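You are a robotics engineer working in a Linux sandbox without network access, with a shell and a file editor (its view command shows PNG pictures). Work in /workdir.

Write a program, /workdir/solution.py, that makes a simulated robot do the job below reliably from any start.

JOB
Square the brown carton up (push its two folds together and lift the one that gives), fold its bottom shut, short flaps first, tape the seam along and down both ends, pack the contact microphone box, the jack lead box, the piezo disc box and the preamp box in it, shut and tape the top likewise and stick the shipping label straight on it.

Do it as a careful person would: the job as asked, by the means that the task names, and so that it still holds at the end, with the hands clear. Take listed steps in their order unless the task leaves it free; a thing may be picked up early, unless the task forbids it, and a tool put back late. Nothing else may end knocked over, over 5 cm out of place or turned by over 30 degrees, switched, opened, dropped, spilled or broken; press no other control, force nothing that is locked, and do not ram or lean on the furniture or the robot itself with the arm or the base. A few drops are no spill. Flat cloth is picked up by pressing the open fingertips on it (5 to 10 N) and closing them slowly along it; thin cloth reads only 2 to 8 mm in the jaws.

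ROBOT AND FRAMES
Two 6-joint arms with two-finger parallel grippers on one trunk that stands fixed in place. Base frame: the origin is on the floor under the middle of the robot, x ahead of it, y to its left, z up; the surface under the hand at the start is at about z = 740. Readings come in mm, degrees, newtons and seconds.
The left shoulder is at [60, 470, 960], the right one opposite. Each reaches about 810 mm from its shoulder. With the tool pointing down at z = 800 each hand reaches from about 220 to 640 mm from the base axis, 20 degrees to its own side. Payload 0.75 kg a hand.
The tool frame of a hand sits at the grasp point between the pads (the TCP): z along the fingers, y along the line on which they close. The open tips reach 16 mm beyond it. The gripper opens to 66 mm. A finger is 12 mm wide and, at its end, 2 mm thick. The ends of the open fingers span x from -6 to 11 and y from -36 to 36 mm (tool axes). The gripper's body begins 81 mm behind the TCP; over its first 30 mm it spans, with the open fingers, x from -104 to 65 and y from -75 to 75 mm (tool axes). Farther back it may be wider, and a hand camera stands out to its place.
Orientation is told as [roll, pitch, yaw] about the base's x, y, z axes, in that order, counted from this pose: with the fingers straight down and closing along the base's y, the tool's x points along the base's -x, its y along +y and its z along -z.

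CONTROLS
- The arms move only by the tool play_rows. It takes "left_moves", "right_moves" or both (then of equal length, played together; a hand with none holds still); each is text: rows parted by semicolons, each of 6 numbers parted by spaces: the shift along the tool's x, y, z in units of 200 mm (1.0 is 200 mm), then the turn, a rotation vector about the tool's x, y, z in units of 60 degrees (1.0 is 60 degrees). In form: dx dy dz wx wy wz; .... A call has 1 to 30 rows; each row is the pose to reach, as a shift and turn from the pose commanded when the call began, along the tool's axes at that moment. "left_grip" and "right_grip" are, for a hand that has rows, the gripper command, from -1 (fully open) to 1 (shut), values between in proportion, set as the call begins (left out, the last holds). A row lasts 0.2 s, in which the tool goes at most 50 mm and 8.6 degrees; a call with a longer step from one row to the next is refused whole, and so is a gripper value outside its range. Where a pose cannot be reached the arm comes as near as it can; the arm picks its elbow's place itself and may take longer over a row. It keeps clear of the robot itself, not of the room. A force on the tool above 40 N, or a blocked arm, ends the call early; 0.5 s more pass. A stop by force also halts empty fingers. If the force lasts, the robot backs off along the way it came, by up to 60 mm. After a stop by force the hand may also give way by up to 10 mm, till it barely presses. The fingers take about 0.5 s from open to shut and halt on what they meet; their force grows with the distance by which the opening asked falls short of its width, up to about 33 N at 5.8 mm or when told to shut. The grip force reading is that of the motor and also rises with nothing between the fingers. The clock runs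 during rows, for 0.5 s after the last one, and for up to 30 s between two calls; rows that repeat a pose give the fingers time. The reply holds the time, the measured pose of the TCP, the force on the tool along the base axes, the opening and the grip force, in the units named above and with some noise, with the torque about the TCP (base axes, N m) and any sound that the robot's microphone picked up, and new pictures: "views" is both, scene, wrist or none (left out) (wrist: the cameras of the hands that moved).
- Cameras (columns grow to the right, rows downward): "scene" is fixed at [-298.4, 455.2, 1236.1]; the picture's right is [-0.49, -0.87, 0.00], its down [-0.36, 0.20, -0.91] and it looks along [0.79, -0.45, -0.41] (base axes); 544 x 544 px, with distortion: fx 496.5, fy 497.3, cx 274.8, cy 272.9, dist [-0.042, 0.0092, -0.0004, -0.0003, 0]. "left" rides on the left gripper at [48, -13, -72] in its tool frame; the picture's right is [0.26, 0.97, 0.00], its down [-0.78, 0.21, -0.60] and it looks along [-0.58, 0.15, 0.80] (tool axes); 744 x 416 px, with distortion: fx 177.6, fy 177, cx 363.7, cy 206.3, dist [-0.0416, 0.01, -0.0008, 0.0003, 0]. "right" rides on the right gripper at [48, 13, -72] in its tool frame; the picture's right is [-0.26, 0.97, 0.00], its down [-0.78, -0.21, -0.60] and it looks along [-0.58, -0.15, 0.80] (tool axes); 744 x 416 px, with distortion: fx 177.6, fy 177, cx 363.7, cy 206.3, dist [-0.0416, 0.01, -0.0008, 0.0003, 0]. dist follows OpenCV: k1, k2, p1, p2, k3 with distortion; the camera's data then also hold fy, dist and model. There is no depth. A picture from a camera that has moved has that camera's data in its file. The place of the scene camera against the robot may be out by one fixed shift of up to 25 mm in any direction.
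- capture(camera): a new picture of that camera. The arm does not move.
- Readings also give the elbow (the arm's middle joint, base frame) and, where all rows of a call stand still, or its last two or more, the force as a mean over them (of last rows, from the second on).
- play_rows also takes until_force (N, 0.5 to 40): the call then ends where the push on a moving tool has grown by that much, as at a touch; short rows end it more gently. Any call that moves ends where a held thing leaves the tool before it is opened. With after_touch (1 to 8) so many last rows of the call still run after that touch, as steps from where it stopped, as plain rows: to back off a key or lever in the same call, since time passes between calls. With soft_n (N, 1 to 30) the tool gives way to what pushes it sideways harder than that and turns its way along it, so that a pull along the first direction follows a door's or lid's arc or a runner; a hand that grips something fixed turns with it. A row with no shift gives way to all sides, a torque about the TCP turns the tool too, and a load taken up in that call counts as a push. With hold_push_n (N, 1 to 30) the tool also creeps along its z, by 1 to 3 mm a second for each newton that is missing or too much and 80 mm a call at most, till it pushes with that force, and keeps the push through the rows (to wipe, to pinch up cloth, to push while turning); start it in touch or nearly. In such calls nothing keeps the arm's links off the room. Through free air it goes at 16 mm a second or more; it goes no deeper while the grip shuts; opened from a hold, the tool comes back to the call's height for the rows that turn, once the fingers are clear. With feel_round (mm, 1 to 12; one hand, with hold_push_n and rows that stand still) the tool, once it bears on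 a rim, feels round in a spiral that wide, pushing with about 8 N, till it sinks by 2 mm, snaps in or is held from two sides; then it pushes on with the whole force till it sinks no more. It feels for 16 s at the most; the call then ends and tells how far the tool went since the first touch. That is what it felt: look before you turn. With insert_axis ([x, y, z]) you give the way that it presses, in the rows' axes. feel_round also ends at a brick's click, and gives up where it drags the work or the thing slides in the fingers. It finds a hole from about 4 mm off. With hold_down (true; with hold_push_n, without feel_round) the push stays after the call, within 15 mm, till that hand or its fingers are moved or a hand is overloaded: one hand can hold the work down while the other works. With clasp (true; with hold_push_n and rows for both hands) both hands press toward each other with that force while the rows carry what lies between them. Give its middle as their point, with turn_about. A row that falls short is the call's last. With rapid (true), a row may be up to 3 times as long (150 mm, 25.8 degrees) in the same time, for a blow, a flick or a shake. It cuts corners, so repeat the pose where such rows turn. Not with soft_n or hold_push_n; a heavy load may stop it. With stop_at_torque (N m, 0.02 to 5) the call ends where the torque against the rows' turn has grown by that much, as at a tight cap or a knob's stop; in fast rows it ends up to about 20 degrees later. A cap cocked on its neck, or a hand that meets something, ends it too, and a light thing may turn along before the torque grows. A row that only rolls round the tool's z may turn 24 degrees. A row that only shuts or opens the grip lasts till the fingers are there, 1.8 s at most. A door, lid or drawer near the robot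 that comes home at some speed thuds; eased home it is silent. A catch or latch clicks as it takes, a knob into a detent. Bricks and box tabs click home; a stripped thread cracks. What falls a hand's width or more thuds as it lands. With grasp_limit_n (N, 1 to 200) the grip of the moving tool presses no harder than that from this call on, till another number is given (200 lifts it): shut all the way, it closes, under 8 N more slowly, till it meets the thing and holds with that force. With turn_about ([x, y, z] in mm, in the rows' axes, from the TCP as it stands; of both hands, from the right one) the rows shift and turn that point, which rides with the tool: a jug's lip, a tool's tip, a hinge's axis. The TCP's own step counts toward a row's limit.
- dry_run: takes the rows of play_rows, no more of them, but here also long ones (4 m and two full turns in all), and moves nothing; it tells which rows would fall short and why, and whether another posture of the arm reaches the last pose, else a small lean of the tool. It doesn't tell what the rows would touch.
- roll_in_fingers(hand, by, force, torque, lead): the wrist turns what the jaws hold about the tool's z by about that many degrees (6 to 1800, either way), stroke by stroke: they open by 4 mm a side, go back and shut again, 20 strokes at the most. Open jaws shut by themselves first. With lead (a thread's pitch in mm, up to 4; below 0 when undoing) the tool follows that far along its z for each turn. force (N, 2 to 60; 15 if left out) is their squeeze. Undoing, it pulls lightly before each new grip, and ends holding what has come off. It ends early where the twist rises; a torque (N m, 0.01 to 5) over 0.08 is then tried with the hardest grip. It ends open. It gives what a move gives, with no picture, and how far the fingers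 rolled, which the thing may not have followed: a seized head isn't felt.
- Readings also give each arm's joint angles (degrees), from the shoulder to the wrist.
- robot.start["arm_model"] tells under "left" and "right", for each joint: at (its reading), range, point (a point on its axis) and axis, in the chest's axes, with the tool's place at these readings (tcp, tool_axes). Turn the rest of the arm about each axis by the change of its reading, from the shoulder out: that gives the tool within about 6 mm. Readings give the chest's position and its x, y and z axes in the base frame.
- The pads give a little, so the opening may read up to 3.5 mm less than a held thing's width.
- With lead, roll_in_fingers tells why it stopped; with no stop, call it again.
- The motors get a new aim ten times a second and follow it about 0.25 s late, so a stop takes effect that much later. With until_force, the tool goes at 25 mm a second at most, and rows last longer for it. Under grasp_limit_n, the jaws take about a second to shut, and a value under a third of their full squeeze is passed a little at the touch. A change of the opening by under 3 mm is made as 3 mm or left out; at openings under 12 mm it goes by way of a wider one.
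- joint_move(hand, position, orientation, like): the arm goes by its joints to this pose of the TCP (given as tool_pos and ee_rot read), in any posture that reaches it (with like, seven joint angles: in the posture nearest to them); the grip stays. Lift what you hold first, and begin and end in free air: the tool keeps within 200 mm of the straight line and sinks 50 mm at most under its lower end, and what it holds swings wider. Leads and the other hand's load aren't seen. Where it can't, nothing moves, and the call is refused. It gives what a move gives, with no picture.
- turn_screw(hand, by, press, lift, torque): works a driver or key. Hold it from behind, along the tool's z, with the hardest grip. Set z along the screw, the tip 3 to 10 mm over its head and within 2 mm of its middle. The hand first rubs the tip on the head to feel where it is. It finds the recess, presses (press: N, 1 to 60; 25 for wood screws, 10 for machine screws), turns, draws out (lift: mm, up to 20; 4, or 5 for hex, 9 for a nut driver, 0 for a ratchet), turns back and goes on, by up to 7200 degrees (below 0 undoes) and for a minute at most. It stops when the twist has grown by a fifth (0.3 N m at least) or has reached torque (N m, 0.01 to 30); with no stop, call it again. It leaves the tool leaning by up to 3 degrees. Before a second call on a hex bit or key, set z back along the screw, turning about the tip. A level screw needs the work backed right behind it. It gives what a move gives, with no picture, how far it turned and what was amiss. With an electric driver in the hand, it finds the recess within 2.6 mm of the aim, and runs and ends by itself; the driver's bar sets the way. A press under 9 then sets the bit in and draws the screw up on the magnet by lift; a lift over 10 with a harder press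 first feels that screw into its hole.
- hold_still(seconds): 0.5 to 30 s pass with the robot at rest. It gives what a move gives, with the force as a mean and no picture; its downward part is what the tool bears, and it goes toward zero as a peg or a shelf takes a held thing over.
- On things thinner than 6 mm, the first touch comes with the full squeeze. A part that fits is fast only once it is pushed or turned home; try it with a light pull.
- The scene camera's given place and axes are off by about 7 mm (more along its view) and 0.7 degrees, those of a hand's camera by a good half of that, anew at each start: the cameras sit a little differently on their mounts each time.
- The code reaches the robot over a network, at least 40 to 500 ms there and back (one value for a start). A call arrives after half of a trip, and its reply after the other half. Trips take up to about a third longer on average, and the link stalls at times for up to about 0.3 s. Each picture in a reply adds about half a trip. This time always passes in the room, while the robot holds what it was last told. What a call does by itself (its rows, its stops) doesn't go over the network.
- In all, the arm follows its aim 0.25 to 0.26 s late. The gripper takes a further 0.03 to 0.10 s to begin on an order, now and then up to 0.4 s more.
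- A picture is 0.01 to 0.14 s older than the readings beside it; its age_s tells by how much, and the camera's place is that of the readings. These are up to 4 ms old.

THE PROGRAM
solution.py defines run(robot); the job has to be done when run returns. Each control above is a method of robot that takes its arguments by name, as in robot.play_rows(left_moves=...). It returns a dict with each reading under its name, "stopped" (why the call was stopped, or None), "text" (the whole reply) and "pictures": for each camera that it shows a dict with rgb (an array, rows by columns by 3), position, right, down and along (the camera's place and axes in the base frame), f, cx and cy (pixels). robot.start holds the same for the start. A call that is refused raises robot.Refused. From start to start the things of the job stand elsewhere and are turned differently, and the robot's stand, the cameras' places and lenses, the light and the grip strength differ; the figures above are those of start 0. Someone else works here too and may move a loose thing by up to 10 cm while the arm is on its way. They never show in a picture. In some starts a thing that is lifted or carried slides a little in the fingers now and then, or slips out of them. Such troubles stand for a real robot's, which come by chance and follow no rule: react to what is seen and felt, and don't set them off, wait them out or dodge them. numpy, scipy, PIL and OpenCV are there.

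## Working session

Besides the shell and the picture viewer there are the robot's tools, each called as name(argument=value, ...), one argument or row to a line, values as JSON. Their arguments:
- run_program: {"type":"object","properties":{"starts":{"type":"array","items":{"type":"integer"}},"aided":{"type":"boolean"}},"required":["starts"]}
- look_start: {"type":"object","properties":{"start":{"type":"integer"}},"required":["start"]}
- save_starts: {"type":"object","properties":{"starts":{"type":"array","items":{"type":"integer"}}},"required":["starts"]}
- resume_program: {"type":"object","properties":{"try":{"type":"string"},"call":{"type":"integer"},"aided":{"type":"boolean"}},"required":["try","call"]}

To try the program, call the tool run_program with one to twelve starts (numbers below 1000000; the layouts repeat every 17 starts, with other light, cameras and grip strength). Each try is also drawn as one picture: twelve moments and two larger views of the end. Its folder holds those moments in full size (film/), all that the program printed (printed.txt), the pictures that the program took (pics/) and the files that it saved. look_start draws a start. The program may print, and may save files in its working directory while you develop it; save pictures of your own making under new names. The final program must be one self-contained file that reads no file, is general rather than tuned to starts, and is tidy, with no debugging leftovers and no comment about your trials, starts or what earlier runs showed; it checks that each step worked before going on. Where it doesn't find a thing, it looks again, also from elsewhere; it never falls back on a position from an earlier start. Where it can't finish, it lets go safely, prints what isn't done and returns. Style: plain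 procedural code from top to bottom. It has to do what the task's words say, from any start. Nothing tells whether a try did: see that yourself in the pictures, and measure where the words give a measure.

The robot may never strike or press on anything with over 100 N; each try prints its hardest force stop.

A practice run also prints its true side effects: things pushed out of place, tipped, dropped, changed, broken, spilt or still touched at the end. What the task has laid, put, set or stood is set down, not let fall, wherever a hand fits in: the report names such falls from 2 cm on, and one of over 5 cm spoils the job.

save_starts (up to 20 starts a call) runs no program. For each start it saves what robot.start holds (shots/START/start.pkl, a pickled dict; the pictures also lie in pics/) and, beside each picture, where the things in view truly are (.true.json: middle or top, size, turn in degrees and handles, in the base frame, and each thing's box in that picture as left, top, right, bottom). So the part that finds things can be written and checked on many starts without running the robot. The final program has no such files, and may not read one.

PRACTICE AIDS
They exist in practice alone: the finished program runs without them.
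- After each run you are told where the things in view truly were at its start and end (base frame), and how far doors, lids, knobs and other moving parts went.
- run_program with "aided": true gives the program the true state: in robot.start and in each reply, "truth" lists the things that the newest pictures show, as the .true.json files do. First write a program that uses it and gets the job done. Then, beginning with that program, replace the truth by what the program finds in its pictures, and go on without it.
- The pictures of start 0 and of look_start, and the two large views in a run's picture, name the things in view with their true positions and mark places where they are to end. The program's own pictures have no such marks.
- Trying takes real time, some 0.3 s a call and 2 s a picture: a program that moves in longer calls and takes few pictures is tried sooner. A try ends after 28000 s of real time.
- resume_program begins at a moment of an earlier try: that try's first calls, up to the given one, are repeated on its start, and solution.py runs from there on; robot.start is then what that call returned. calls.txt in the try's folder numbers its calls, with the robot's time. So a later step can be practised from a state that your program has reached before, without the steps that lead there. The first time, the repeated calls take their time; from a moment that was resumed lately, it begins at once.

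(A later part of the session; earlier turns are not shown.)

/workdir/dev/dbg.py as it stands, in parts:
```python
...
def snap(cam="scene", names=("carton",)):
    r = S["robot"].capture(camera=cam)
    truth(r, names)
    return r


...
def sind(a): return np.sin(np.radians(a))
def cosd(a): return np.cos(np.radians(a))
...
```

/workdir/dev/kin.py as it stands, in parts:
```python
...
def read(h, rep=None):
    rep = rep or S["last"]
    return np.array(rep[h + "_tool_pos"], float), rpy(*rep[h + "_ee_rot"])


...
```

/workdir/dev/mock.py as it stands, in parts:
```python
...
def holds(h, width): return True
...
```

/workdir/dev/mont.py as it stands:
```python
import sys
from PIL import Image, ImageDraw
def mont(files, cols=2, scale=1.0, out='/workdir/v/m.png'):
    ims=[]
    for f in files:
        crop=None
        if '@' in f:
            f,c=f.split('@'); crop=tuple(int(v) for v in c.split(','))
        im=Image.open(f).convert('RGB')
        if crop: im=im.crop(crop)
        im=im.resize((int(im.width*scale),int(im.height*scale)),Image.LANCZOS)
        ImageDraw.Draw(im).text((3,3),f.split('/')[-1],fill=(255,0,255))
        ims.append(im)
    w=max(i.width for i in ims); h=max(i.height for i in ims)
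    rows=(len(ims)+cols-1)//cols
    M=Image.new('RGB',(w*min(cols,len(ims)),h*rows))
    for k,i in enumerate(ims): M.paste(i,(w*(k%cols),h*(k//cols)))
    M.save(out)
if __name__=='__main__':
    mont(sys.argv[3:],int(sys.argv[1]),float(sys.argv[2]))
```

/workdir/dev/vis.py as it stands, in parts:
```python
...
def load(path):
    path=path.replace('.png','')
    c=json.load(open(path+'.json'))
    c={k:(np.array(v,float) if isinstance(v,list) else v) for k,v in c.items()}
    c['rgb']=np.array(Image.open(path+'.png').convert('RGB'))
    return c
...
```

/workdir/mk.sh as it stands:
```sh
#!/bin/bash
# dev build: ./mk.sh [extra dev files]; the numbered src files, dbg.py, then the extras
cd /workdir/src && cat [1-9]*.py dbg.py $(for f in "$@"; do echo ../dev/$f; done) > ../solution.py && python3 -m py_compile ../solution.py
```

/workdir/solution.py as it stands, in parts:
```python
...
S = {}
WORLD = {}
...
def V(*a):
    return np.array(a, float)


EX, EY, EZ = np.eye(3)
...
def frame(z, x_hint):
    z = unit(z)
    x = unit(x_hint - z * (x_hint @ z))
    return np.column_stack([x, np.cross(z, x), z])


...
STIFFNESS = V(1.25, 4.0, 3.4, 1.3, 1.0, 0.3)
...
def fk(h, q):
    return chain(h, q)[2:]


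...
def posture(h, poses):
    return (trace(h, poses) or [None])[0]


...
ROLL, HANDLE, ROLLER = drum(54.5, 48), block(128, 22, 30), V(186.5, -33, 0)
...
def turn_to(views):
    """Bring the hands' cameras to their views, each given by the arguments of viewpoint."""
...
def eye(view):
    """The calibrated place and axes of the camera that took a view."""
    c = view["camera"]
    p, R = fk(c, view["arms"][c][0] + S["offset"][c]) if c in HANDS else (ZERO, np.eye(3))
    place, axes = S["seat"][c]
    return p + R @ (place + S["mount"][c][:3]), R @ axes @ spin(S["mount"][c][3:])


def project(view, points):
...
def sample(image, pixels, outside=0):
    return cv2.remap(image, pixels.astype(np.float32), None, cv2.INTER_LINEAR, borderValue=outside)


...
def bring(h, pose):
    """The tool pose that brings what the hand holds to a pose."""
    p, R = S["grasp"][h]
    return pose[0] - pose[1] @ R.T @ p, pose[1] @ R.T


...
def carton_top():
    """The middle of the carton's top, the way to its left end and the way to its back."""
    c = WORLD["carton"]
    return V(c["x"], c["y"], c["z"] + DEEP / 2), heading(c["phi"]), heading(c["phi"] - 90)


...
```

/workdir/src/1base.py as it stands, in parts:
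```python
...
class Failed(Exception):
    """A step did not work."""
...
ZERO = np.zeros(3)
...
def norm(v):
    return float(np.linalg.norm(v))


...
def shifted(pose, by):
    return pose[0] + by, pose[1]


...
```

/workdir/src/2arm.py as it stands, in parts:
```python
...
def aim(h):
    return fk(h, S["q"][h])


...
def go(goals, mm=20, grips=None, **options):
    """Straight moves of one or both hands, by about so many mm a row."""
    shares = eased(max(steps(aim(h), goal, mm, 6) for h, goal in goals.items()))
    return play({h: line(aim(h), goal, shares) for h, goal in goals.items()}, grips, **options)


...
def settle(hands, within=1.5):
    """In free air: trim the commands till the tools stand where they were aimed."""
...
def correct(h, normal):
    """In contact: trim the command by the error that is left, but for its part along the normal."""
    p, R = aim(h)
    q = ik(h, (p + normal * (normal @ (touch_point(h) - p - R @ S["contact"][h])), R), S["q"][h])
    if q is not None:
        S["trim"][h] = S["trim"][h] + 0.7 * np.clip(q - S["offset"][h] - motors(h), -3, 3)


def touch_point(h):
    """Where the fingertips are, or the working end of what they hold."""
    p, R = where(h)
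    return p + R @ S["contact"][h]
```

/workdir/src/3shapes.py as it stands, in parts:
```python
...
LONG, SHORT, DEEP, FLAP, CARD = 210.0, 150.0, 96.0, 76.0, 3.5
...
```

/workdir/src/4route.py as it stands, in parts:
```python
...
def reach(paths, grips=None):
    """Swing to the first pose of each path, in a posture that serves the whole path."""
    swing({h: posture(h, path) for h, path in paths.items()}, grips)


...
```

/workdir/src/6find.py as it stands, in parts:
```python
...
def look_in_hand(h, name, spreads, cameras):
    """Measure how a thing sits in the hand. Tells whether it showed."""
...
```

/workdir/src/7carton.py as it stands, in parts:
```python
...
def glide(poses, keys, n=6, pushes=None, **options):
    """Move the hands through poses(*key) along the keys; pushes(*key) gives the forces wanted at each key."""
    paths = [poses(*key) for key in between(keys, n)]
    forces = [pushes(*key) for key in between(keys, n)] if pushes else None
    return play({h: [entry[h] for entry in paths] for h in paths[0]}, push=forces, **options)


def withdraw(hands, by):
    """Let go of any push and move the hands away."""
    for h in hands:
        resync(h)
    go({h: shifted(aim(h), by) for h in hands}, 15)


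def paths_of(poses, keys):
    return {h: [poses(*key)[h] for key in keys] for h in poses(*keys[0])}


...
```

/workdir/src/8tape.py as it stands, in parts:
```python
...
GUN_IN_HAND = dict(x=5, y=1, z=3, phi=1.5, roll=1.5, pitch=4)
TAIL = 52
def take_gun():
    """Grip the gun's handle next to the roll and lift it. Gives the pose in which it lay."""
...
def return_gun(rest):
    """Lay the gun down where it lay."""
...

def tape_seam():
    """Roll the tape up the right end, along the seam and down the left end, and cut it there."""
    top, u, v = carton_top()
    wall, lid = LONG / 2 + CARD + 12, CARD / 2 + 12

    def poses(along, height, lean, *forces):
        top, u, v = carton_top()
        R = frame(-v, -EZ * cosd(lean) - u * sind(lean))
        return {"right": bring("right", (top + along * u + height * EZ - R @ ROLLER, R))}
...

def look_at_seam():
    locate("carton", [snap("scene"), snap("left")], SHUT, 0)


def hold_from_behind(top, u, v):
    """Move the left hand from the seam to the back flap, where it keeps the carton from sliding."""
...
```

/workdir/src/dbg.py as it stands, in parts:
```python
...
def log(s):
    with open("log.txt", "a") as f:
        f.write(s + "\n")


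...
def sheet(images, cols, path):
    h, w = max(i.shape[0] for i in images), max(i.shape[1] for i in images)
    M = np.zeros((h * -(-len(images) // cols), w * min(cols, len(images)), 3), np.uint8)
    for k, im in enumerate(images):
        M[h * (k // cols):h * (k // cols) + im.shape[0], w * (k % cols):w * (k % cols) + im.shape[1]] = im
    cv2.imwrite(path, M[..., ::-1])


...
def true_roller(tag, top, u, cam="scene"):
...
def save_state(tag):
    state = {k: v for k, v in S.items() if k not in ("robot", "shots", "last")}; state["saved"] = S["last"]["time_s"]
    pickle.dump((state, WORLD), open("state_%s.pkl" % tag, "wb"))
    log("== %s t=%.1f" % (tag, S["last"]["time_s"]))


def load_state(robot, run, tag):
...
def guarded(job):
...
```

View /workdir/v/m.png

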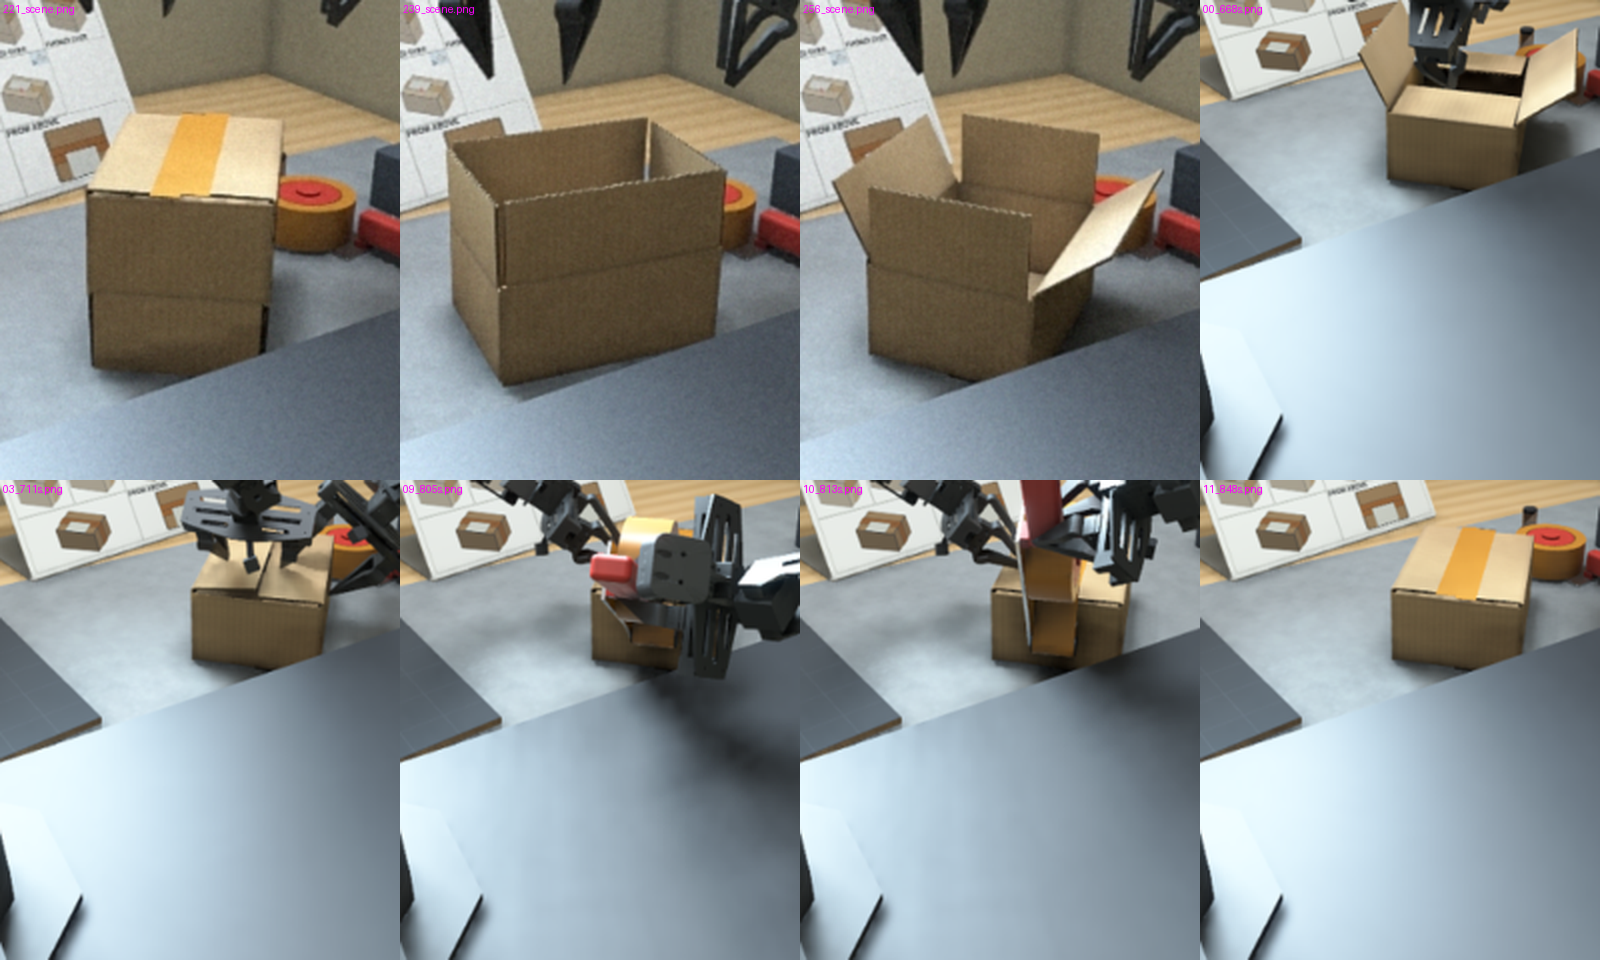

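```bash
cd /workdir && for r in 042 043 044 045; do echo == $r; ls runs/${r}_start2 | tr '\n' ' '; echo; cat runs/${r}_start2/log.txt 2>/dev/null | cut -c1-220 | head -40; done; ls dev | tr '\n' ' '
```

```text
== 042
calls.txt film film.png log.txt pics printed.txt servo.jsonl solution.py state_00225.7.pkl state_00230.9.pkl state_00231.7.pkl state_00235.8.pkl state_00239.3.pkl state_00244.2.pkl state_00249.2.pkl state_00252.8.pkl state_00255.2.pkl 
-150 860 -30 t=225.7  | r [611,-192,1006] off [2,1,2] F [2,0,-2] w 21.9
-121 860 -30 t=230.9  | r [587,-177,1000] off [0,-3,-4] F [16,3,-6] w 21.9
-121 860 -30 t=231.7  | r [579,-167,1001] off [-8,7,-3] F [18,1,-4] w 21.9
   gun in tool: centre [ 32. -17.  26.] handle [-43.   4. -27.] pivot 35.0  {'centre': [576.0, -163.0, 957.0], 'yaw': 147.0, 'tilt': 89, 'foot_top_z': [791.0, 1123.0]}
   truth: Kb=90 Kw=89 brown carton [349, -83, 864] yaw -39.0 tilt 90 fb=90 ft=2 lb=91 lw=91 rb=92 rw=91
   !! heard: rip
-121 885 -30 t=235.8  | r [576,-165,1024] off [-11,9,-6] F [8,-3,-10] w 21.9
   !! heard: rip, rip
-121 913 -25 t=239.3  | r [566,-155,1063] off [-10,11,-5] F [8,-2,-8] w 21.9
   gun in tool: centre [ 33. -18.  25.] handle [-42.   4. -28.] pivot 35.6  {'centre': [567.0, -155.0, 1017.0], 'yaw': 149.0, 'tilt': 88, 'foot_top_z': [851.0, 1183.0]}
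   truth: Kb=90 Kw=89 brown carton [349, -82, 864] yaw -39.0 tilt 90 fb=90 ft=2 lb=91 lw=91 rb=92 rw=91
-117 922 -15 t=244.2  | r [543,-141,1073] off [-8,4,-20] F [16,2,-2] w 21.9
-108 926 -5 t=249.2  | r [518,-124,1078] off [-3,-4,-30] F [16,4,-3] w 21.9
   gun in tool: centre [ 34. -19.  25.] handle [-42.   4. -29.] pivot 35.8  {'centre': [528.0, -136.0, 1035.0], 'yaw': -143.0, 'tilt': 85, 'foot_top_z': [878.0, 1192.0]}
   truth: Kb=90 Kw=89 brown carton [349, -82, 864] yaw -39.0 tilt 90 fb=90 ft=1 lb=91 lw=91 rb=92 rw=91
-70 926 0 t=252.8  | r [486,-102,1084] off [8,-16,-29] F [16,3,0] w 23.0
   gun in tool: centre [ 34. -23.  25.] handle [-40.   6. -28.] pivot 36.2  {'centre': [504.0, -120.0, 1043.0], 'yaw': -65.0, 'tilt': 85, 'foot_top_z': [879.0, 1208.0]}
   truth: Kb=90 Kw=89 brown carton [349, -82, 864] yaw -39.0 tilt 90 fb=90 ft=1 lb=91 lw=91 rb=92 rw=91
-40 926 0 t=255.2  | r [471,-90,1082] off [16,-23,-30] F [14,1,-5] w 24.3
   gun in tool: centre [ 33. -25.  24.] handle [-40.   8. -27.] pivot 35.2  {'centre': [492.0, -111.0, 1044.0], 'yaw': -62.0, 'tilt': 82, 'foot_top_z': [877.0, 1211.0]}
   truth: Kb=90 Kw=89 brown carton [349, -82, 864] yaw -39.0 tilt 90 fb=90 ft=1 lb=91 lw=91 rb=92 rw=91
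   gun in tool: centre [ 33. -25.  24.] handle [-40.   8. -27.] pivot 35.2  {'centre': [492.0, -111.0, 1044.0], 'yaw': -62.0, 'tilt': 82, 'foot_top_z': [877.0, 1211.0]}
   truth: Kb=90 Kw=89 brown carton [349, -82, 864] yaw -39.0 tilt 90 fb=90 ft=1 lb=91 lw=91 rb=92 rw=91
== 043
calls.txt film film.png log.txt pics printed.txt servo.jsonl solution.py state_00225.9.pkl state_00227.0.pkl state_00228.8.pkl state_00231.0.pkl state_00233.9.pkl state_00236.5.pkl state_00239.4.pkl state_00241.6.pkl state_00244.9.pkl state_00247.2.pkl 
-150 860 -40 t=225.9  | r [629,-209,980] off [2,-2,0] F [-1,0,-2] w 21.9
   roller true [-156.   -1.  860.] read [-153.   -0.  859.] lean -39 tip 1.4 yaw -1.2
   truth: Kb=90 Kw=89 brown carton [349, -83, 864] yaw -39.0 tilt 90 fb=90 lb=91 lw=91 rb=92 rw=91
   trim [ 0.2 -0.3  0.4 -0.  -0.2  0.4]
-135 860 -40 t=227.0  | r [615,-195,969] off [-1,3,-12] F [15,2,-7] w 21.9
   roller true [-132.   -2.  853.] read [-131.   -2.  851.] lean -41 tip 2.6 yaw -1.3
   truth: Kb=90 Kw=89 brown carton [349, -83, 864] yaw -39.0 tilt 90 fb=90 lb=91 lw=91 rb=92 rw=91
   trim [-0.  -1.4  0.8  0.2 -0.6  0. ]
-121 860 -40 t=228.8  | r [599,-188,982] off [-5,0,1] F [12,-1,-6] w 21.9
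   roller true [-122.   -3.  858.] read [-116.   -4.  862.] lean -38 tip 1.1 yaw -1.1
   truth: Kb=90 Kw=89 brown carton [349, -83, 864] yaw -39.0 tilt 90 fb=90 lb=91 lw=91 rb=92 rw=91
   trim [ 0.3 -1.2  0.6  0.  -1.2  0.3]
   !! heard: rip
-121 885 -40 t=231.0  | r [600,-182,1008] off [-5,6,2] F [8,-2,-10] w 21.9
   roller true [-121.    1.  882.] read [-113.    0.  887.] lean -37 tip 1.0 yaw -1.6
   truth: Kb=90 Kw=89 brown carton [349, -83, 864] yaw -39.0 tilt 90 fb=90 lb=91 lw=91 rb=92 rw=91
   trim [ 0.3 -1.9  1.9  0.2 -2.2  0.1]
   !! heard: rip, rip
-121 912 -35 t=233.9  | r [584,-166,1055] off [-12,16,10] F [11,2,-5] w 21.9
   roller true [-94.   8. 926.] read [-95.   7. 929.] lean -35 tip 1.3 yaw -0.2
   truth: Kb=90 Kw=89 brown carton [349, -82, 864] yaw -39.0 tilt 90 fb=90 lb=91 lw=91 rb=92 rw=91
   trim [ 0.9 -3.2  5.  -0.3 -3.9 -2.7]
-117 932 -30 t=236.5  | r [576,-170,1076] off [-8,2,-1] F [5,1,-8] w 21.9
   roller true [-119.    3.  927.] read [-113.    2.  929.] lean -27 tip -0.1 yaw 1.3
   truth: Kb=90 Kw=89 brown carton [349, -82, 864] yaw -39.0 tilt 90 fb=90 lb=91 lw=91 rb=92 rw=91
   trim [ 0.2 -1.   1.8 -0.8 -0.8 -1.3]
-95 932 -25 t=239.4  | r [543,-140,1078] off [-13,9,-8] F [13,3,-2] w 21.9
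   roller true [-80.  -6. 926.] read [-75.  -7. 927.] lean -25 tip 2.2 yaw -1.1
   truth: Kb=90 Kw=89 brown carton [349, -82, 864] yaw -39.0 tilt 90 fb=90 lb=91 lw=91 rb=92 rw=91
   trim [-0.9 -0.5  0.2 -0.9 -0.8 -1.9]
   !! heard: rip
-90 926 -20 t=241.6  | r [540,-141,1084] off [-1,-3,-6] F [8,2,4] w 21.9
   roller true [-87.   1. 924.] read [-91.  -5. 920.] lean -21 tip 0.2 yaw 0.5
   truth: Kb=90 Kw=89 brown carton [350, -82, 864] yaw -39.0 tilt 90 fb=90 lb=91 lw=91 rb=92 rw=91
   trim [-0.8 -0.1  0.  -0.  -1.1 -2.8]
   !! heard: rip, rip
-60 926 -15 t=244.9  | r [506,-111,1091] off [-1,-1,-6] F [6,1,5] w 21.9
   roller true [-54.   2. 925.] read [-59.  -3. 920.] lean -17 tip -0.3 yaw -0.0
   truth: Kb=90 Kw=89 brown carton [350, -82, 864] yaw -39.0 tilt 90 fb=90 lb=91 lw=91 rb=92 rw=91
   trim [-0.7  0.1 -0.2 -0.1 -1.4 -2.7]
== 044
calls.txt film film.png log.txt pics printed.txt servo.jsonl solution.py state_00254.9.pkl state_00258.2.pkl state_00263.4.pkl state_00269.4.pkl state_00273.8.pkl state_00277.3.pkl state_00279.9.pkl state_00282.7.pkl state_00285.5.pkl state_00288.2.pkl 
   truth: Kb=90 Kw=89 brown carton [344, -75, 864] yaw -39.0 tilt 90 fb=90 lb=91 lw=91 rb=92 rw=91
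side t=254.9  | l [430,45,927] off [6,3,-1] F [7,-2,23] w 65.9
   truth: Kb=90 Kt=3 Kw=89 brown carton [343, -76, 864] yaw -39.0 tilt 90 fb=90 lb=91 lw=91 rb=92
   !! heard: rip, rip
30 926 -10 t=258.2  | r [423,-41,1098] off [-3,3,-6] F [8,4,7] w 21.9
   roller true [ 38.   2. 925.] read [ 32.  -1. 920.] lean -12 tip 0.2 yaw -0.5
   truth: Kb=90 Kt=2 Kw=89 brown carton [342, -78, 864] yaw -39.0 tilt 90 fb=90 lb=91 lw=91 rb=92
   !! heard: rip, rip, rip
80 926 15 t=263.4  | r [319,44,1112] off [-4,5,-3] F [-2,-9,1] w 21.9
   roller true [ 82.   4. 925.] read [ 83.   3. 924.] lean 15 tip 0.2 yaw -1.4
   truth: Kb=90 Kt=1 Kw=89 brown carton [341, -78, 864] yaw -39.0 tilt 90 fb=90 lb=91 lw=91 rb=92 rw=91
   !! heard: rip
104 926 35 t=269.4  | r [253,99,1095] off [-2,5,-3] F [1,-9,-2] w 21.9
   roller true [107.   6. 926.] read [108.   4. 923.] lean 34 tip 0.4 yaw -1.1
   truth: Kb=90 Kt=1 Kw=89 brown carton [341, -79, 864] yaw -39.0 tilt 90 fb=90 lb=91 lw=91 rb=92 rw=91
124 922 50 t=273.8  | r [207,134,1063] off [0,0,-5] F [0,-14,-6] w 21.9
   roller true [125.   2. 917.] read [126.  -1. 916.] lean 48 tip 0.3 yaw 0.8
   truth: Kb=90 Kt=1 Kw=89 brown carton [341, -79, 864] yaw -39.0 tilt 90 fb=90 lb=91 lw=91 rb=92 rw=91
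   !! heard: rip
121 895 60 t=277.3  | r [198,143,1012] off [7,-4,-6] F [-3,-10,-4] w 23.2
   roller true [129.  -8. 877.] read [116.  -3. 886.] lean 53 tip 1.1 yaw 5.0
   truth: Kb=90 Kt=1 Kw=89 brown carton [341, -79, 864] yaw -39.0 tilt 90 fb=90 lb=91 lw=91 rb=92 rw=91
   !! heard: rip
121 862 60 t=279.9  | r [196,142,980] off [5,-5,-5] F [-6,-2,-1] w 23.2
   roller true [128. -10. 845.] read [114.  -3. 856.] lean 53 tip 2.4 yaw 3.8
   truth: Kb=90 Kt=0 Kw=89 brown carton [341, -79, 864] yaw -39.0 tilt 90 fb=90 lb=91 lw=91 rb=92 rw=91
   !! heard: snap
121 862 48 t=282.7  | r [217,124,1007] off [4,-5,-5] F [-6,20,-7] w 24.0
   roller true [132. -14. 848.] read [109.  -2. 861.] lean 41 tip 4.0 yaw 3.8
   truth: Kb=90 Kt=0 Kw=89 brown carton [341, -79, 864] yaw -39.0 tilt 90 fb=90 lb=91 lw=91 rb=92 rw=91
121 862 36 t=285.5  | r [243,98,1042] off [3,-9,9] F [-6,18,-2] w 24.0
   roller true [136. -14. 864.] read [111.  -1. 871.] lean 27 tip 3.3 yaw 2.4
   truth: Kb=90 Kt=0 Kw=89 brown carton [341, -80, 864] yaw -39.0 tilt 90 fb=90 lb=91 lw=91 rb=92 rw=91
121 862 24 t=288.2  | r [270,79,1057] off [1,-5,10] F [-6,16,2] w 24.0
   roller true [145. -11. 872.] read [119.   1. 872.] lean 14 tip 3.4 yaw 1.6
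   truth: Kb=90 Kt=0 Kw=89 brown carton [341, -80, 864] yaw -39.0 tilt 90 fb=90 lb=91 lw=91 rb=92 rw=91
== 045
calls.txt film film.png log.txt pics printed.txt servo.jsonl solution.py state_00290.2.pkl state_00292.7.pkl state_00305.5.pkl state_00310.8.pkl state_00314.0.pkl state_00315.4.pkl state_00317.8.pkl state_00323.7.pkl 
away t=290.2  | r [253,99,1071] off [15,-9,7] F [-1,-11,-7] w 21.9
   roller true [145.  10. 886.] read [143.   5. 887.] lean 22 tip -1.1 yaw -0.3
   truth: Kb=90 Kw=89 brown carton [341, -80, 864] yaw -39.0 tilt 90 fb=90 lb=91 lw=91 rb=92 rw=91
up t=292.7  | r [246,108,1182] off [15,-7,8] F [-2,-16,-12] w 21.9
   roller true [156.  12. 998.] read [155.   8. 998.] lean 22 tip -1.2 yaw -0.2
   truth: Kb=90 Kw=89 brown carton [341, -80, 864] yaw -39.0 tilt 90 fb=90 lb=91 lw=91 rb=92 rw=91
   truth: Kb=90 Kw=89 brown carton [341, -79, 864] yaw -39.0 tilt 90 fb=90 lb=90 lw=91 rb=92 rw=91
GT[   0.   37. -174.][   0.   32. -174.]
swung t=305.5  | l [438,59,955] off [1,1,-3] F [3,-3,-3] w 65.9 | r [455,-354,1062] off [0,-15,5] F [8,2,-2] w 21.9
   roller true [-408. -113. 1016.] read [-413. -117. 1064.] lean 69 tip 74.7 yaw -9.9
   truth: Kb=90 Kw=89 brown carton [341, -79, 864] yaw -39.0 tilt 90 fb=90 lb=90 lw=91 rb=92 rw=91
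above t=310.8  | l [438,59,956] off [1,0,-2] F [4,-3,-2] w 65.9 | r [455,-279,826] off [0,0,-1] F [-5,-3,-2] w 21.9
   roller true [-360.  -55.  776.] read [-364.  -55.  821.] lean 66 tip 72.1 yaw -10.3
   truth: Kb=90 Kw=89 brown carton [341, -79, 864] yaw -39.0 tilt 90 fb=90 lb=90 lw=91 rb=92 rw=91
down t=314.0  | l [438,59,957] off [1,0,-1] F [3,-2,-1] w 65.9 | r [462,-276,774] off [7,3,7] F [-4,-3,2] w 21.9
   roller true [-370.  -46.  770.] read [-368.  -49.  774.] lean 87 tip 87.6 yaw -1.2
   truth: Kb=90 Kw=89 brown carton [341, -79, 864] yaw -39.0 tilt 90 fb=90 lb=90 lw=91 rb=92 rw=91
open t=315.4  | l [438,59,957] off [1,0,-1] F [4,-2,-2] w 65.9 | r [463,-276,773] off [8,3,6] F [0,-1,3] w 49.7
[{'name': 'red tape gun', 'centre': [510.0, -256.0, 769.0], 'size': [307.0, 125.0, 58.0], 'yaw': 6.0, 'tilt': 0, 'foot_top_z': [740.0, 798.0], 'handles': [[418.0, -282.0, 769.0]]}]
off t=317.8  | l [438,59,958] off [1,0,0] F [2,-2,-2] w 65.9 | r [454,-277,887] off [-1,2,0] F [0,-1,-6] w 49.7
[{'name': 'red tape gun', 'centre': [510.0, -256.0, 769.0], 'size': [307.0, 125.0, 58.0], 'yaw': 6.0, 'tilt': 0, 'foot_top_z': [740.0, 798.0], 'handles': [[418.0, -282.0, 769.0]]}]
look t=323.7  | l [265,91,940] off [1,1,-4] F [5,-7,0] w 65.9 | r [482,-169,937] off [-3,5,4] F [-10,-5,-1] w 49.7
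   truth: Kb=90 brown carton [341, -79, 864] yaw -39.0 tilt 90 fb=90 lb=90 lt=-1 lw=91 rb=92 rt=1 rw=91
   truth: Kb=90 brown carton [341, -79, 864] yaw -39.0 tilt 90 fb=90 lb=90 lt=-1 lw=91 rb=92 rt=1 rw=91
   walls {'brown carton': [341, -79, 864], 'left wall': [306, 49, 864], 'right wall': [471, -86, 864]}
a1.py a10.py a11.py a12.py a13.py a14.py a15.py a16.py a17.py a2.py a3.py a4.py a5.py a6.py a7.py a8.py a9.py b1.py b2.py b3.py b4.py b5.py b6.py b7.py b8.py base.py c1.py c2.py c3.py dbg.py e1.py e10.py e11.py e12.py e13.py e14.py e15.py e16.py e17.py e18.py e19.py e2.py e20.py e21.py e22.py e23.py e24.py e25.py e26.py e27.py e28.py e29.py e3.py e30.py e31.py e32.py e33.py e33a.py e34.py e35.py e36.py e37.py e38.py e4.py e5.py e6.py e7.py e8.py e9.py f1.py f2.py f3.py f4.py f5.py f6.py f7.py fm.py kin.py lib.py mock.py mont.py rep.py vis.py 
```

```bash
cd /workdir && ls runs/045_start2/pics | grep png | tr '\n' ' '; ls runs/044_start2/pics | grep png | tr '\n' ' '; ls runs/044_start2/film | tr '\n' ' '; cat dev/e30.py | head -50; cat dev/e31.py | head -40
```

```text
215_scene.png 216_right.png 216_scene.png 217_scene.png 218_right.png 218_scene.png 219_scene.png 220_scene.png 223_scene.png 224_scene.png 228_scene.png 230_scene.png 231_scene.png 232_scene.png 234_left.png 234_right.png 234_scene.png 235_scene.png 188_left.png 188_scene.png 191_left.png 191_scene.png 193_scene.png 195_scene.png 198_left.png 200_scene.png 202_scene.png 204_scene.png 206_scene.png 208_scene.png 210_scene.png 00_223s.png 01_236s.png 02_249s.png 03_255s.png 04_258s.png 05_263s.png 06_277s.png 07_280s.png 08_283s.png 09_286s.png 10_288s.png 11_288s.png def run(robot):
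    load_state(robot, "043_start2")
    c, d = S["carton"]
    v = np.cross(d, EZ)
    p, R = S["aim"]["left"]
    go({"left": (p + 20 * d + 25 * EZ, R)}, mm=6, push={"left": np.zeros(3)}, views="both"); truth()
    w = heading(68)
    RL = frame(-w * sind(52) - EZ * cosd(52), w)
    side = tip(c + 15 * d + 56 * v + 918 * EZ, RL)
    go({"left": (p + 60 * d + 50 * v + 45 * EZ, R)}, mm=15)
    go({"left": (side[0] + 25 * EZ + 10 * v, RL)}, mm=15)
    go({"left": side}, mm=8, push={"left": -14 * EZ}, views="both"); show("side", ["left"]); truth()
    to(30, 926, -10, 3, 10, mm=6, normal=EZ)
    to(80, 926, 15, 3, 8, mm=6, normal=EZ)
    to(104, 926, 35, 3, 4, mm=4, normal=EZ, cam="left")
    to(124, 922, 50, 2, 2, mm=4, gain=0)
    to(121, 895, 60, -5, 3, mm=4, normal=d)
    to(121, 862, 60, -6, 3, mm=4, normal=d)
    for lean in (48, 36, 24):
        to(121, 862, lean, -6, 0, mm=4, normal=d)
def look_pose(h, eye, target, x_hint):
    """Tool pose that puts the hand's camera at eye, looking at target."""
    along = V(-0.58, 0.15 * -MIRROR[h], 0.80)
    C = frame(along, -EX)
    W = frame(target - eye, x_hint)
    R = W @ C.T
    return eye - R @ V(48, 13 * MIRROR[h], -72), R

def run(robot):
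    load_state(robot, "044_start2")
    c, d = S["carton"]
    v = np.cross(d, EZ)
    go({"right": gun_at(c, d, 160, 880, 24)}, mm=8, push={"right": np.zeros(3)}, views="both"); show("away", ["right"]); gun_truth()
    go({"right": gun_at(c, d, 170, 990, 24)}, mm=15, views="both"); show("up", ["right"]); gun_truth()
    p, R = S["aim"]["left"]
    go({"left": (p + 30 * EZ + 20 * v, R)}, mm=6, push={"left": np.zeros(3)}, views="scene"); truth()
    G = turn(EZ, 6); g0 = V(498, -258, 769)
    p = g0 + G @ V(-45, -16.3, -2)
    R = G @ GT.T
    log("GT" + str(to_rpy(R).round()) + str(to_rpy(G @ frame(V(sind(32), 0, -cosd(32)), EX)).round()))
    R = G @ frame(V(sind(35), 0, -cosd(35)), EX)
    keys = [(p + V(0, -60, 290), R), (p + V(0, 0, 60), R), (p, R)]
    go({"right": gun_at(c, d, -100, 1000, -20)}, mm=25)
    q = posture_for("right", keys)
    swing({"right": q}, views="scene"); show("swung"); gun_truth()
    go({"right": keys[1]}, mm=20); settle(["right"]); show("above"); gun_truth()
    go({"right": keys[2]}, mm=5); show("down"); gun_truth()
    S["weight"]["right"] = (np.zeros(3), np.zeros(3)); S["point"]["right"] = np.zeros(3)
    grip("right", 50, views="scene"); show("open"); log(str([t for t in S["last"]["truth"] if "gun" in t["name"]]))
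    go({"right": (p + V(0, 0, 120), R)}, mm=15, views="scene"); show("off"); log(str([t for t in S["last"]["truth"] if "gun" in t["name"]]))
    p, R = S["aim"]["left"]
    go({"left": (p + 60 * EZ + 60 * d + 30 * v, R)}, mm=20)
    pl = look_pose("left", c + 230 * d + 10 * v + 1010 * EZ, c + 100 * d + 870 * EZ, -d)
    pr = look_pose("right", V(490, -240, 990), c - 108 * d + 870 * EZ, EZ)
    swing({"left": posture_for("left", [pl]), "right": posture_for("right", [pr])}, views="both"); show("look"); truth()
    carton_now(things())
```

```bash
cd /workdir && python3 dev/mont.py 4 2.0 runs/045_start2/pics/234_scene.png@220,160,420,360 runs/045_start2/pics/234_left.png@270,0,470,200 runs/045_start2/pics/234_right.png@270,0,470,200 runs/045_start2/pics/216_scene.png@220,160,420,360 runs/044_start2/pics/200_scene.png@220,160,420,360 runs/044_start2/pics/202_scene.png@220,160,420,360 runs/044_start2/pics/204_scene.png@220,160,420,360 runs/044_start2/pics/206_scene.png@220,160,420,360
```

```text
(no output)
```

View /workdir/v/m.png

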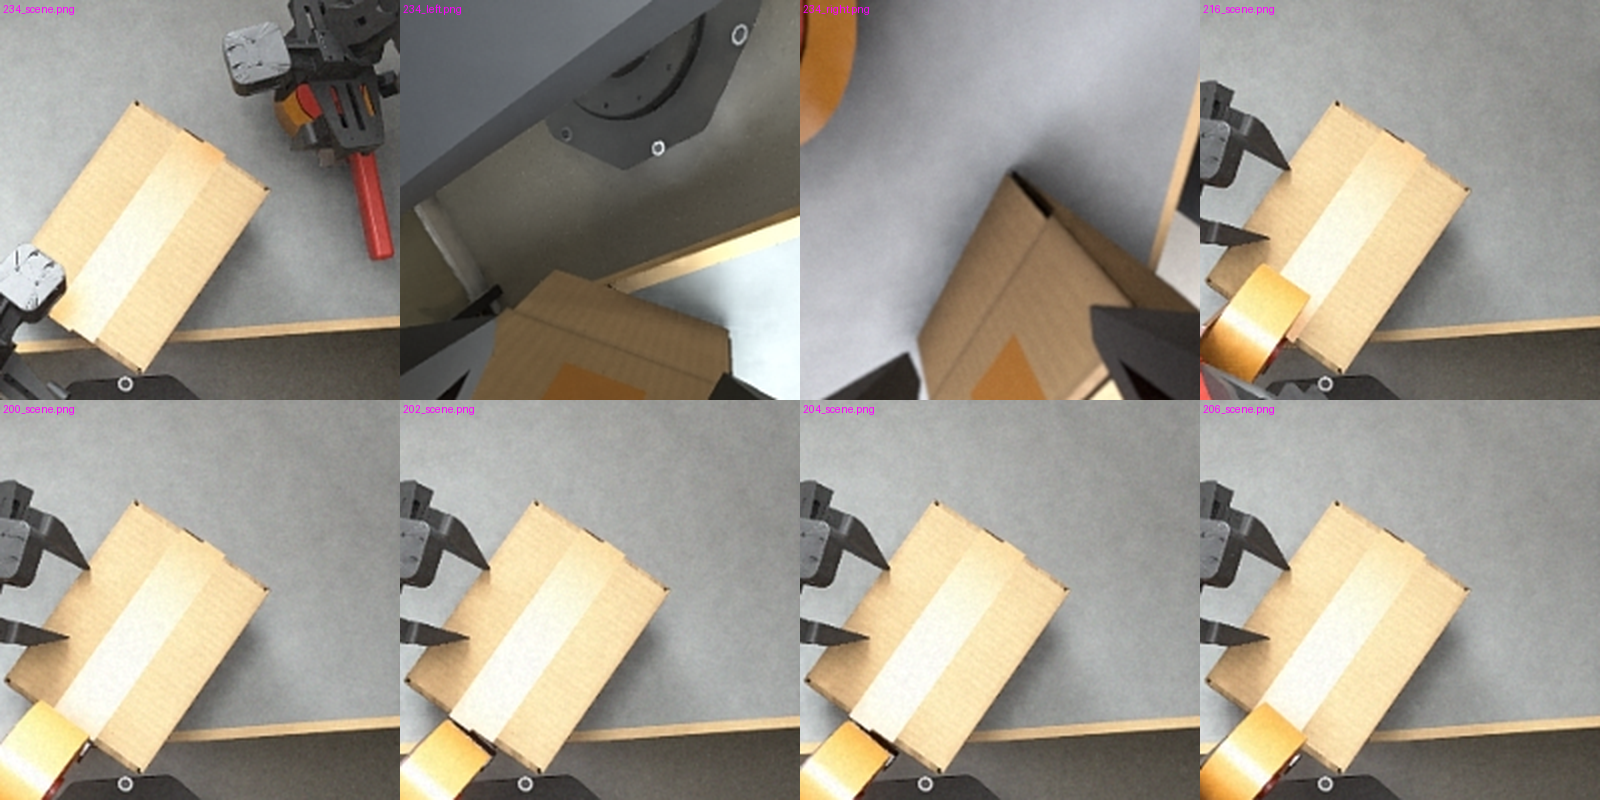

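```bash
cd /workdir
cat >> src/dbg.py <<'E'


def ends_peek():
    top, u, v = carton_top()
    turn_to({"right": (top - 108 * u - 40 * EZ, 200, 75, 35), "left": (top + 108 * u - 40 * EZ, 200, 0, 40)})
    ims = []
    for h, s in (("right", -1), ("left", 1)):
        view = snap(h)
        a, z = np.meshgrid(np.arange(-90, 90, 0.5), np.arange(10, -110, -0.5))
        ims.append(np.clip(sample(view["rgb"], project(view, top + s * 108.5 * u + a[..., None] * v * -s + z[..., None] * EZ)) * 1.3, 0, 255).astype(np.uint8))
        a, b = np.meshgrid(np.arange(-125, 125, 0.7), np.arange(84, -84, -0.7))
        ims.append(np.clip(sample(view["rgb"], project(view, top + 2 * EZ - a[..., None] * u + b[..., None] * v)), 0, 255).astype(np.uint8))
    S.setdefault("ends", []).extend(ims)
    sheet(S["ends"], 4, "ends.jpg")
E
cat > dev/f8.py <<'E'
def run(robot):
    load_state(robot, "071_start0", "top")
    guarded(ends_peek)
E
./mk.sh f8.py
cat > /tmp/k.py <<'E'
exec(open("/workdir/solution.py").read())
st,W=pickle.load(open('/workdir/runs/071_start0/state_taped.pkl','rb')); S.update(st); WORLD.update(W)
top,u,v=carton_top()
for along,height,lean in ((-120,-52,-40),(-120,-8,-28),(-98,14,-20),(0,14,-12),(92,14,28),(120,-12,55),(120,-52,59)):
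    R = frame(-v, -EZ * cosd(lean) - u * sind(lean))
    q=posture("right",[bring("right", (top + along * u + height * EZ - R @ ROLLER, R))])
    def pt(q):
        p,R=fk("right",q); return p+R@S["contact"]["right"]
    J=np.array([(pt(q+d)-pt(q))/0.01 for d in np.eye(6)*0.01]).T  # mm/deg
    T=J/1000/np.radians(1)  # m
    C=J@np.diag(1/STIFFNESS)@T.T
    B=np.column_stack([u,v,EZ]); C=B.T@C@B
    fr=V(0.15,0.7,0.35,0.17,0.3,0.18)
    print(along,height,q.round(),"compliance mm/N uu %.1f vv %.1f zz %.1f uz %.1f uv %.1f"%(C[0,0],C[1,1],C[2,2],C[0,2],C[0,1]),"| u mm per joint friction",((u@J)*fr).round(1))
E
python3 /tmp/k.py
```

```text
-120 -52 [ 10.  36.  91. -93. -52. 106.] compliance mm/N uu 6.1 vv 1.5 zz 3.3 uz 1.0 uv -0.2 | u mm per joint friction [ 1.4  1.3  1.4  0.1 -1.2  0.3]
-120 -8 [  15.   23.   94. -102.  -43.  111.] compliance mm/N uu 6.7 vv 1.5 zz 2.9 uz 1.0 uv -0.1 | u mm per joint friction [ 1.4  0.8  1.2  0.3 -1.4  0.4]
-98 14 [ 22.  15.  98.  71.  34. -64.] compliance mm/N uu 7.0 vv 1.4 zz 2.7 uz 0.8 uv -0.3 | u mm per joint friction [1.4 0.6 1.  0.5 1.4 0.4]
0 14 [ 41.   8. 105.  54.  15. -46.] compliance mm/N uu 6.8 vv 1.8 zz 2.6 uz 0.4 uv -1.1 | u mm per joint friction [1.4 0.1 0.3 0.6 1.2 0.5]
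92 14 [ 82.  21.  86. -67.  47.  56.] compliance mm/N uu 7.4 vv 1.6 zz 2.5 uz -0.4 uv -0.4 | u mm per joint friction [ 1.4 -0.7 -1.3  0.5 -1.4  0.5]
120 -12 [ 94.  47.  62. -77.  69.  45.] compliance mm/N uu 6.2 vv 1.9 zz 3.2 uz -0.9 uv -0.4 | u mm per joint friction [ 1.4 -1.2 -1.3  0.2 -1.2  0.4]
120 -52 [ 95.  54.  59. -80.  71.  47.] compliance mm/N uu 6.0 vv 1.9 zz 3.3 uz -0.8 uv -0.4 | u mm per joint friction [ 1.4 -1.6 -1.4  0.1 -1.2  0.3]
```

resume_program(
  try="071_start0",
  call=471,
)

```text
start 0: the program ran to its end; ended at 852 s after 3 calls; force stops 0; side effects: none; picture: runs/072_start0/film.png
truly, at the start (base frame, mm): brown carton middle [424.0, 85.0, 742.0], turned -90.0 degrees; contact microphone box middle [418.0, 416.0, 767.0], turned 76.0 degrees; brown carton inside top [382.0, 85.0, 818.0], turned -90.0 degrees; jack lead box middle [453.0, 251.0, 764.0], turned -176.0 degrees; piezo disc box middle [603.0, 314.0, 762.0], turned 47.0 degrees; preamp box middle [312.0, 270.0, 766.0], turned 41.0 degrees; shipping label middle [427.0, -441.0, 815.0], turned -84.0 degrees; brown carton back bottom flap middle [338.0, -65.0, 751.0], turned to 0.0 degrees (shut 90.0, open 0.0); brown carton back wall middle [425.0, -65.0, 751.0], turned to 178.0 degrees (shut 90.0, open 0.0); brown carton right bottom flap middle [342.0, -95.0, 744.0], turned to -0.0 degrees (shut 90.0, open 0.0); brown carton front bottom flap middle [338.0, 85.0, 742.0], turned to 0.0 degrees (shut 90.0, open 0.0); brown carton left bottom flap middle [342.0, 115.0, 748.0], turned to 0.0 degrees (shut 90.0, open 0.0); brown carton back top flap middle [511.0, -65.0, 751.0], turned to 0.0 degrees (shut 90.0, open 0.0); brown carton left wall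 middle [424.0, 115.0, 748.0], turned to 2.0 degrees (shut 90.0, open 0.0); brown carton front top flap middle [511.0, 85.0, 742.0], turned to 0.0 degrees (shut 90.0, open 0.0); brown carton left top flap middle [507.0, 115.0, 748.0], turned to 0.0 degrees (shut 90.0, open 0.0)
truly, at the end (base frame, mm): brown carton middle [442.0, 23.0, 790.0], turned -43.0 degrees; shipping label middle [427.0, -441.0, 815.0], turned -84.0 degrees; brown carton left top flap middle [337.0, 14.0, 834.0], turned to 90.2 degrees (shut 90.0, open 0.0); brown carton left wall middle [310.0, 40.0, 790.0], turned to 92.1 degrees (shut 90.0, open 0.0); brown carton right top flap middle [440.0, -77.0, 834.0], turned to 90.0 degrees (shut 90.0, open 0.0); brown carton right wall middle [467.0, -104.0, 790.0], turned to 92.1 degrees (shut 90.0, open 0.0); red tape gun middle [443.0, -262.0, 769.0], turned 6.0 degrees; brown carton front top flap middle [417.0, -5.0, 838.0], turned to 90.3 degrees (shut 90.0, open 0.0); brown carton back top flap middle [360.0, -58.0, 838.0], turned to 90.3 degrees (shut 90.0, open 0.0); brown carton back wall middle [334.0, -86.0, 790.0], turned to 87.9 degrees (shut 90.0, open 0.0); label feeder middle [453.0, -438.0, 777.0], turned -84.0 degrees; order board middle [442.0, 357.0, 744.0], turned -83.0 degrees; carton leaflet middle [812.0, 7.0, 873.0], turned -79.0 degrees
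truly, parts that move: brown carton back bottom flap turns from 90 (shut) to 0 (open) degrees: 0 at the start, 0 to 90.1 on the way, 90 at the end; brown carton back wall turns from 90 (shut) to 0 (open) degrees: 178 at the start, 87.8 to 178 on the way, 87.9 at the end; brown carton right bottom flap turns from 90 (shut) to 0 (open) degrees: -0 at the start, -0 to 89.8 on the way, 89.7 at the end; brown carton front bottom flap turns from 90 (shut) to 0 (open) degrees: 0 at the start, 0 to 0 on the way, 0 at the end; brown carton left bottom flap turns from 90 (shut) to 0 (open) degrees: 0 at the start, 0 to 89.8 on the way, 89.7 at the end; brown carton back top flap turns from 90 (shut) to 0 (open) degrees: 0 at the start, -52.4 to 90.4 on the way, 90.3 at the end; brown carton left wall turns from 90 (shut) to 0 (open) degrees: 2 at the start, 2 to 92.2 on the way, 92.1 at the end; brown carton front top flap turns from 90 (shut) to 0 (open) degrees: 0 at the start, -26.5 to 90.3 on the way, 90.3 at the end
```

View /workdir/runs/072_start0/ends.jpg

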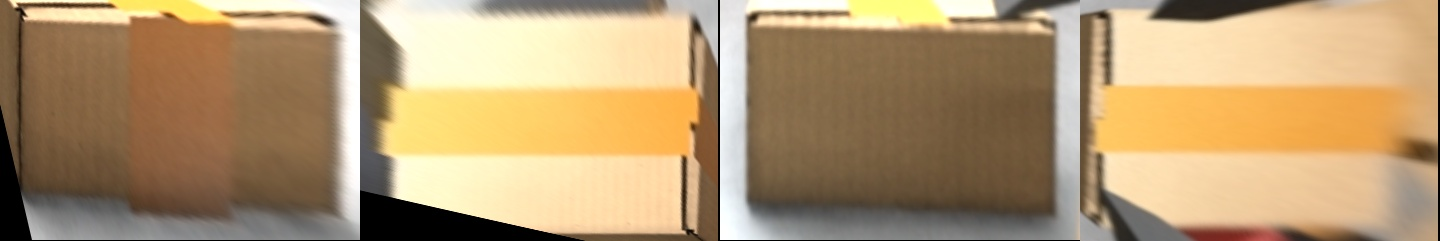

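```bash
cd /workdir && python3 - <<'E'
s=open('src/8tape.py').read()
a=s.index('def tape_seam'); b=s.index('def look_at_seam')
s=s[:a]+'''def tape_seam(press):
    """Roll the tape up the right end, along the seam and down the left end, and cut it there. The left hand holds the carton."""
    top, u, v = carton_top()
    wall, lid = LONG / 2 + CARD + 12, CARD / 2 + 12

    def poses(along, height, lean, *forces):
        top, u, v = carton_top()
        R = frame(-v, -EZ * cosd(lean) - u * sind(lean))
        return {"left": aim("left"), "right": bring("right", (top + along * u + height * EZ - R @ ROLLER, R))}

    def pushes(along, height, lean, forward, down):
        return {"left": -(12 + press + min(abs(forward), 4) - down / 2) * EZ, "right": forward * u - down * EZ}

    def roll(keys, normal=None, n=5):
        for key in keys:
            glide(poses, [course[-1], key], n, pushes)
            course.append(key)
            true_roller("%4.0f %3.0f %3.0f" % key[:3], *carton_top()[:2])  #dbg
            if norm(touch_point("right") - aim("right")[0] - aim("right")[1] @ S["contact"]["right"]) > 40 or not holds("right", 22):
                raise Failed("the tape gun is held up")
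            if normal is not None:
                correct("right", normal)

    course = [(-wall - 35, 30, -25, 0, 0)]
    go({"right": shifted(aim("right"), 80 * EZ)})
    reach({"right": paths_of(poses, course + [(-wall - 20, -TAIL, -40), (-wall, lid, -20), (0, lid, -12), (wall, lid, 45), (wall, -TAIL, 62), (wall, -TAIL, 30)])["right"]})
    settle(["right"])
    look_in_hand("right", "gun", GUN_IN_HAND, ("right", "scene"))
    log("grasp %s %s" % (S["grasp"]["right"][0].round(1), S["contact"]["right"].round(1)))  #dbg
    look_at_seam()
    S["heard"] = ""
    roll([(-wall - 22, -TAIL, -40, 0, 0)], ZERO, 9)
    roll([(-wall - 10, -TAIL, -40, 0, 0)], ZERO, 3)
    roll([(-wall, -TAIL, -40, press, 0), (-wall, -32, -38, press, -2), (-wall, -12, -30, press, -2), (-wall, -6, -26, 4, -2)], u)
    felt = touch_point("right")
    for more in range(0, 20, 2):
        roll([(-wall + 4 + 1.5 * more, lid - 5 + 0.5 * more, -21, 2, -1)], n=3 if more else 5)
        if (touch_point("right") - felt) @ u > 15:
            break
    else:
        raise Failed("the tape gun does not get over the carton's edge")
    roll([(max(course[-1][0] + 8, -98), lid, -20, 1.5, 3)], n=3)
    roll([(-80, lid, -18, 1, press), (-55, lid, -16, 1, press + 1), (-30, lid, -15, 1, press + 1)], EZ)
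    hold_from_behind(top, u, v)
    look_at_seam()
    roll([(5, lid, -12, 1, press + 1), (40, lid, -5, 1, press + 2), (70, lid, 12, 1, press + 1)], EZ, 7)
    look_at_seam()
    roll([(92, lid, 28, 0, press - 1)], EZ, 7)
    roll([(wall - 12, lid - 1, 40, -1, 3), (wall - 2, lid - 10, 48, -2, 1)], n=4)
    roll([(wall, -10, 55, -press, 0), (wall, -30, 59, -press, 2), (wall, -TAIL, 59, -press, 2)], u)
    whole = "rip" in S["heard"] and "snap" not in S["heard"]
    S["heard"] = ""
    for lean in (50, 42, 35, 28):
        if "snap" not in S["heard"]:
            roll([(wall + max(40 - lean, 0) / 2.2, -TAIL, lean, -press / 2, 0)], u, 4)
    roll([(wall + 30, -TAIL + 10, min(course[-1][2], 35), 0, 0), (wall + 30, lid + 25, 15, 0, 0)], ZERO, 7)
    withdraw(["left"], 50 * EZ + 40 * v)
    return whole and "snap" in S["heard"]


'''+s[b:]
open('src/8tape.py','w').write(s)
E
cat > dev/f8.py <<'E'
def run(robot):
    load_state(robot, "071_start0", "shut")
    def job():
        rest = take_gun(); S["rest"] = rest; save_state("gun"); log("taped %s" % tape_seam(8)); save_state("taped")
        return_gun(rest); ends_peek()
    guarded(job)
E
./mk.sh f8.py
```

```text
(no output)
```

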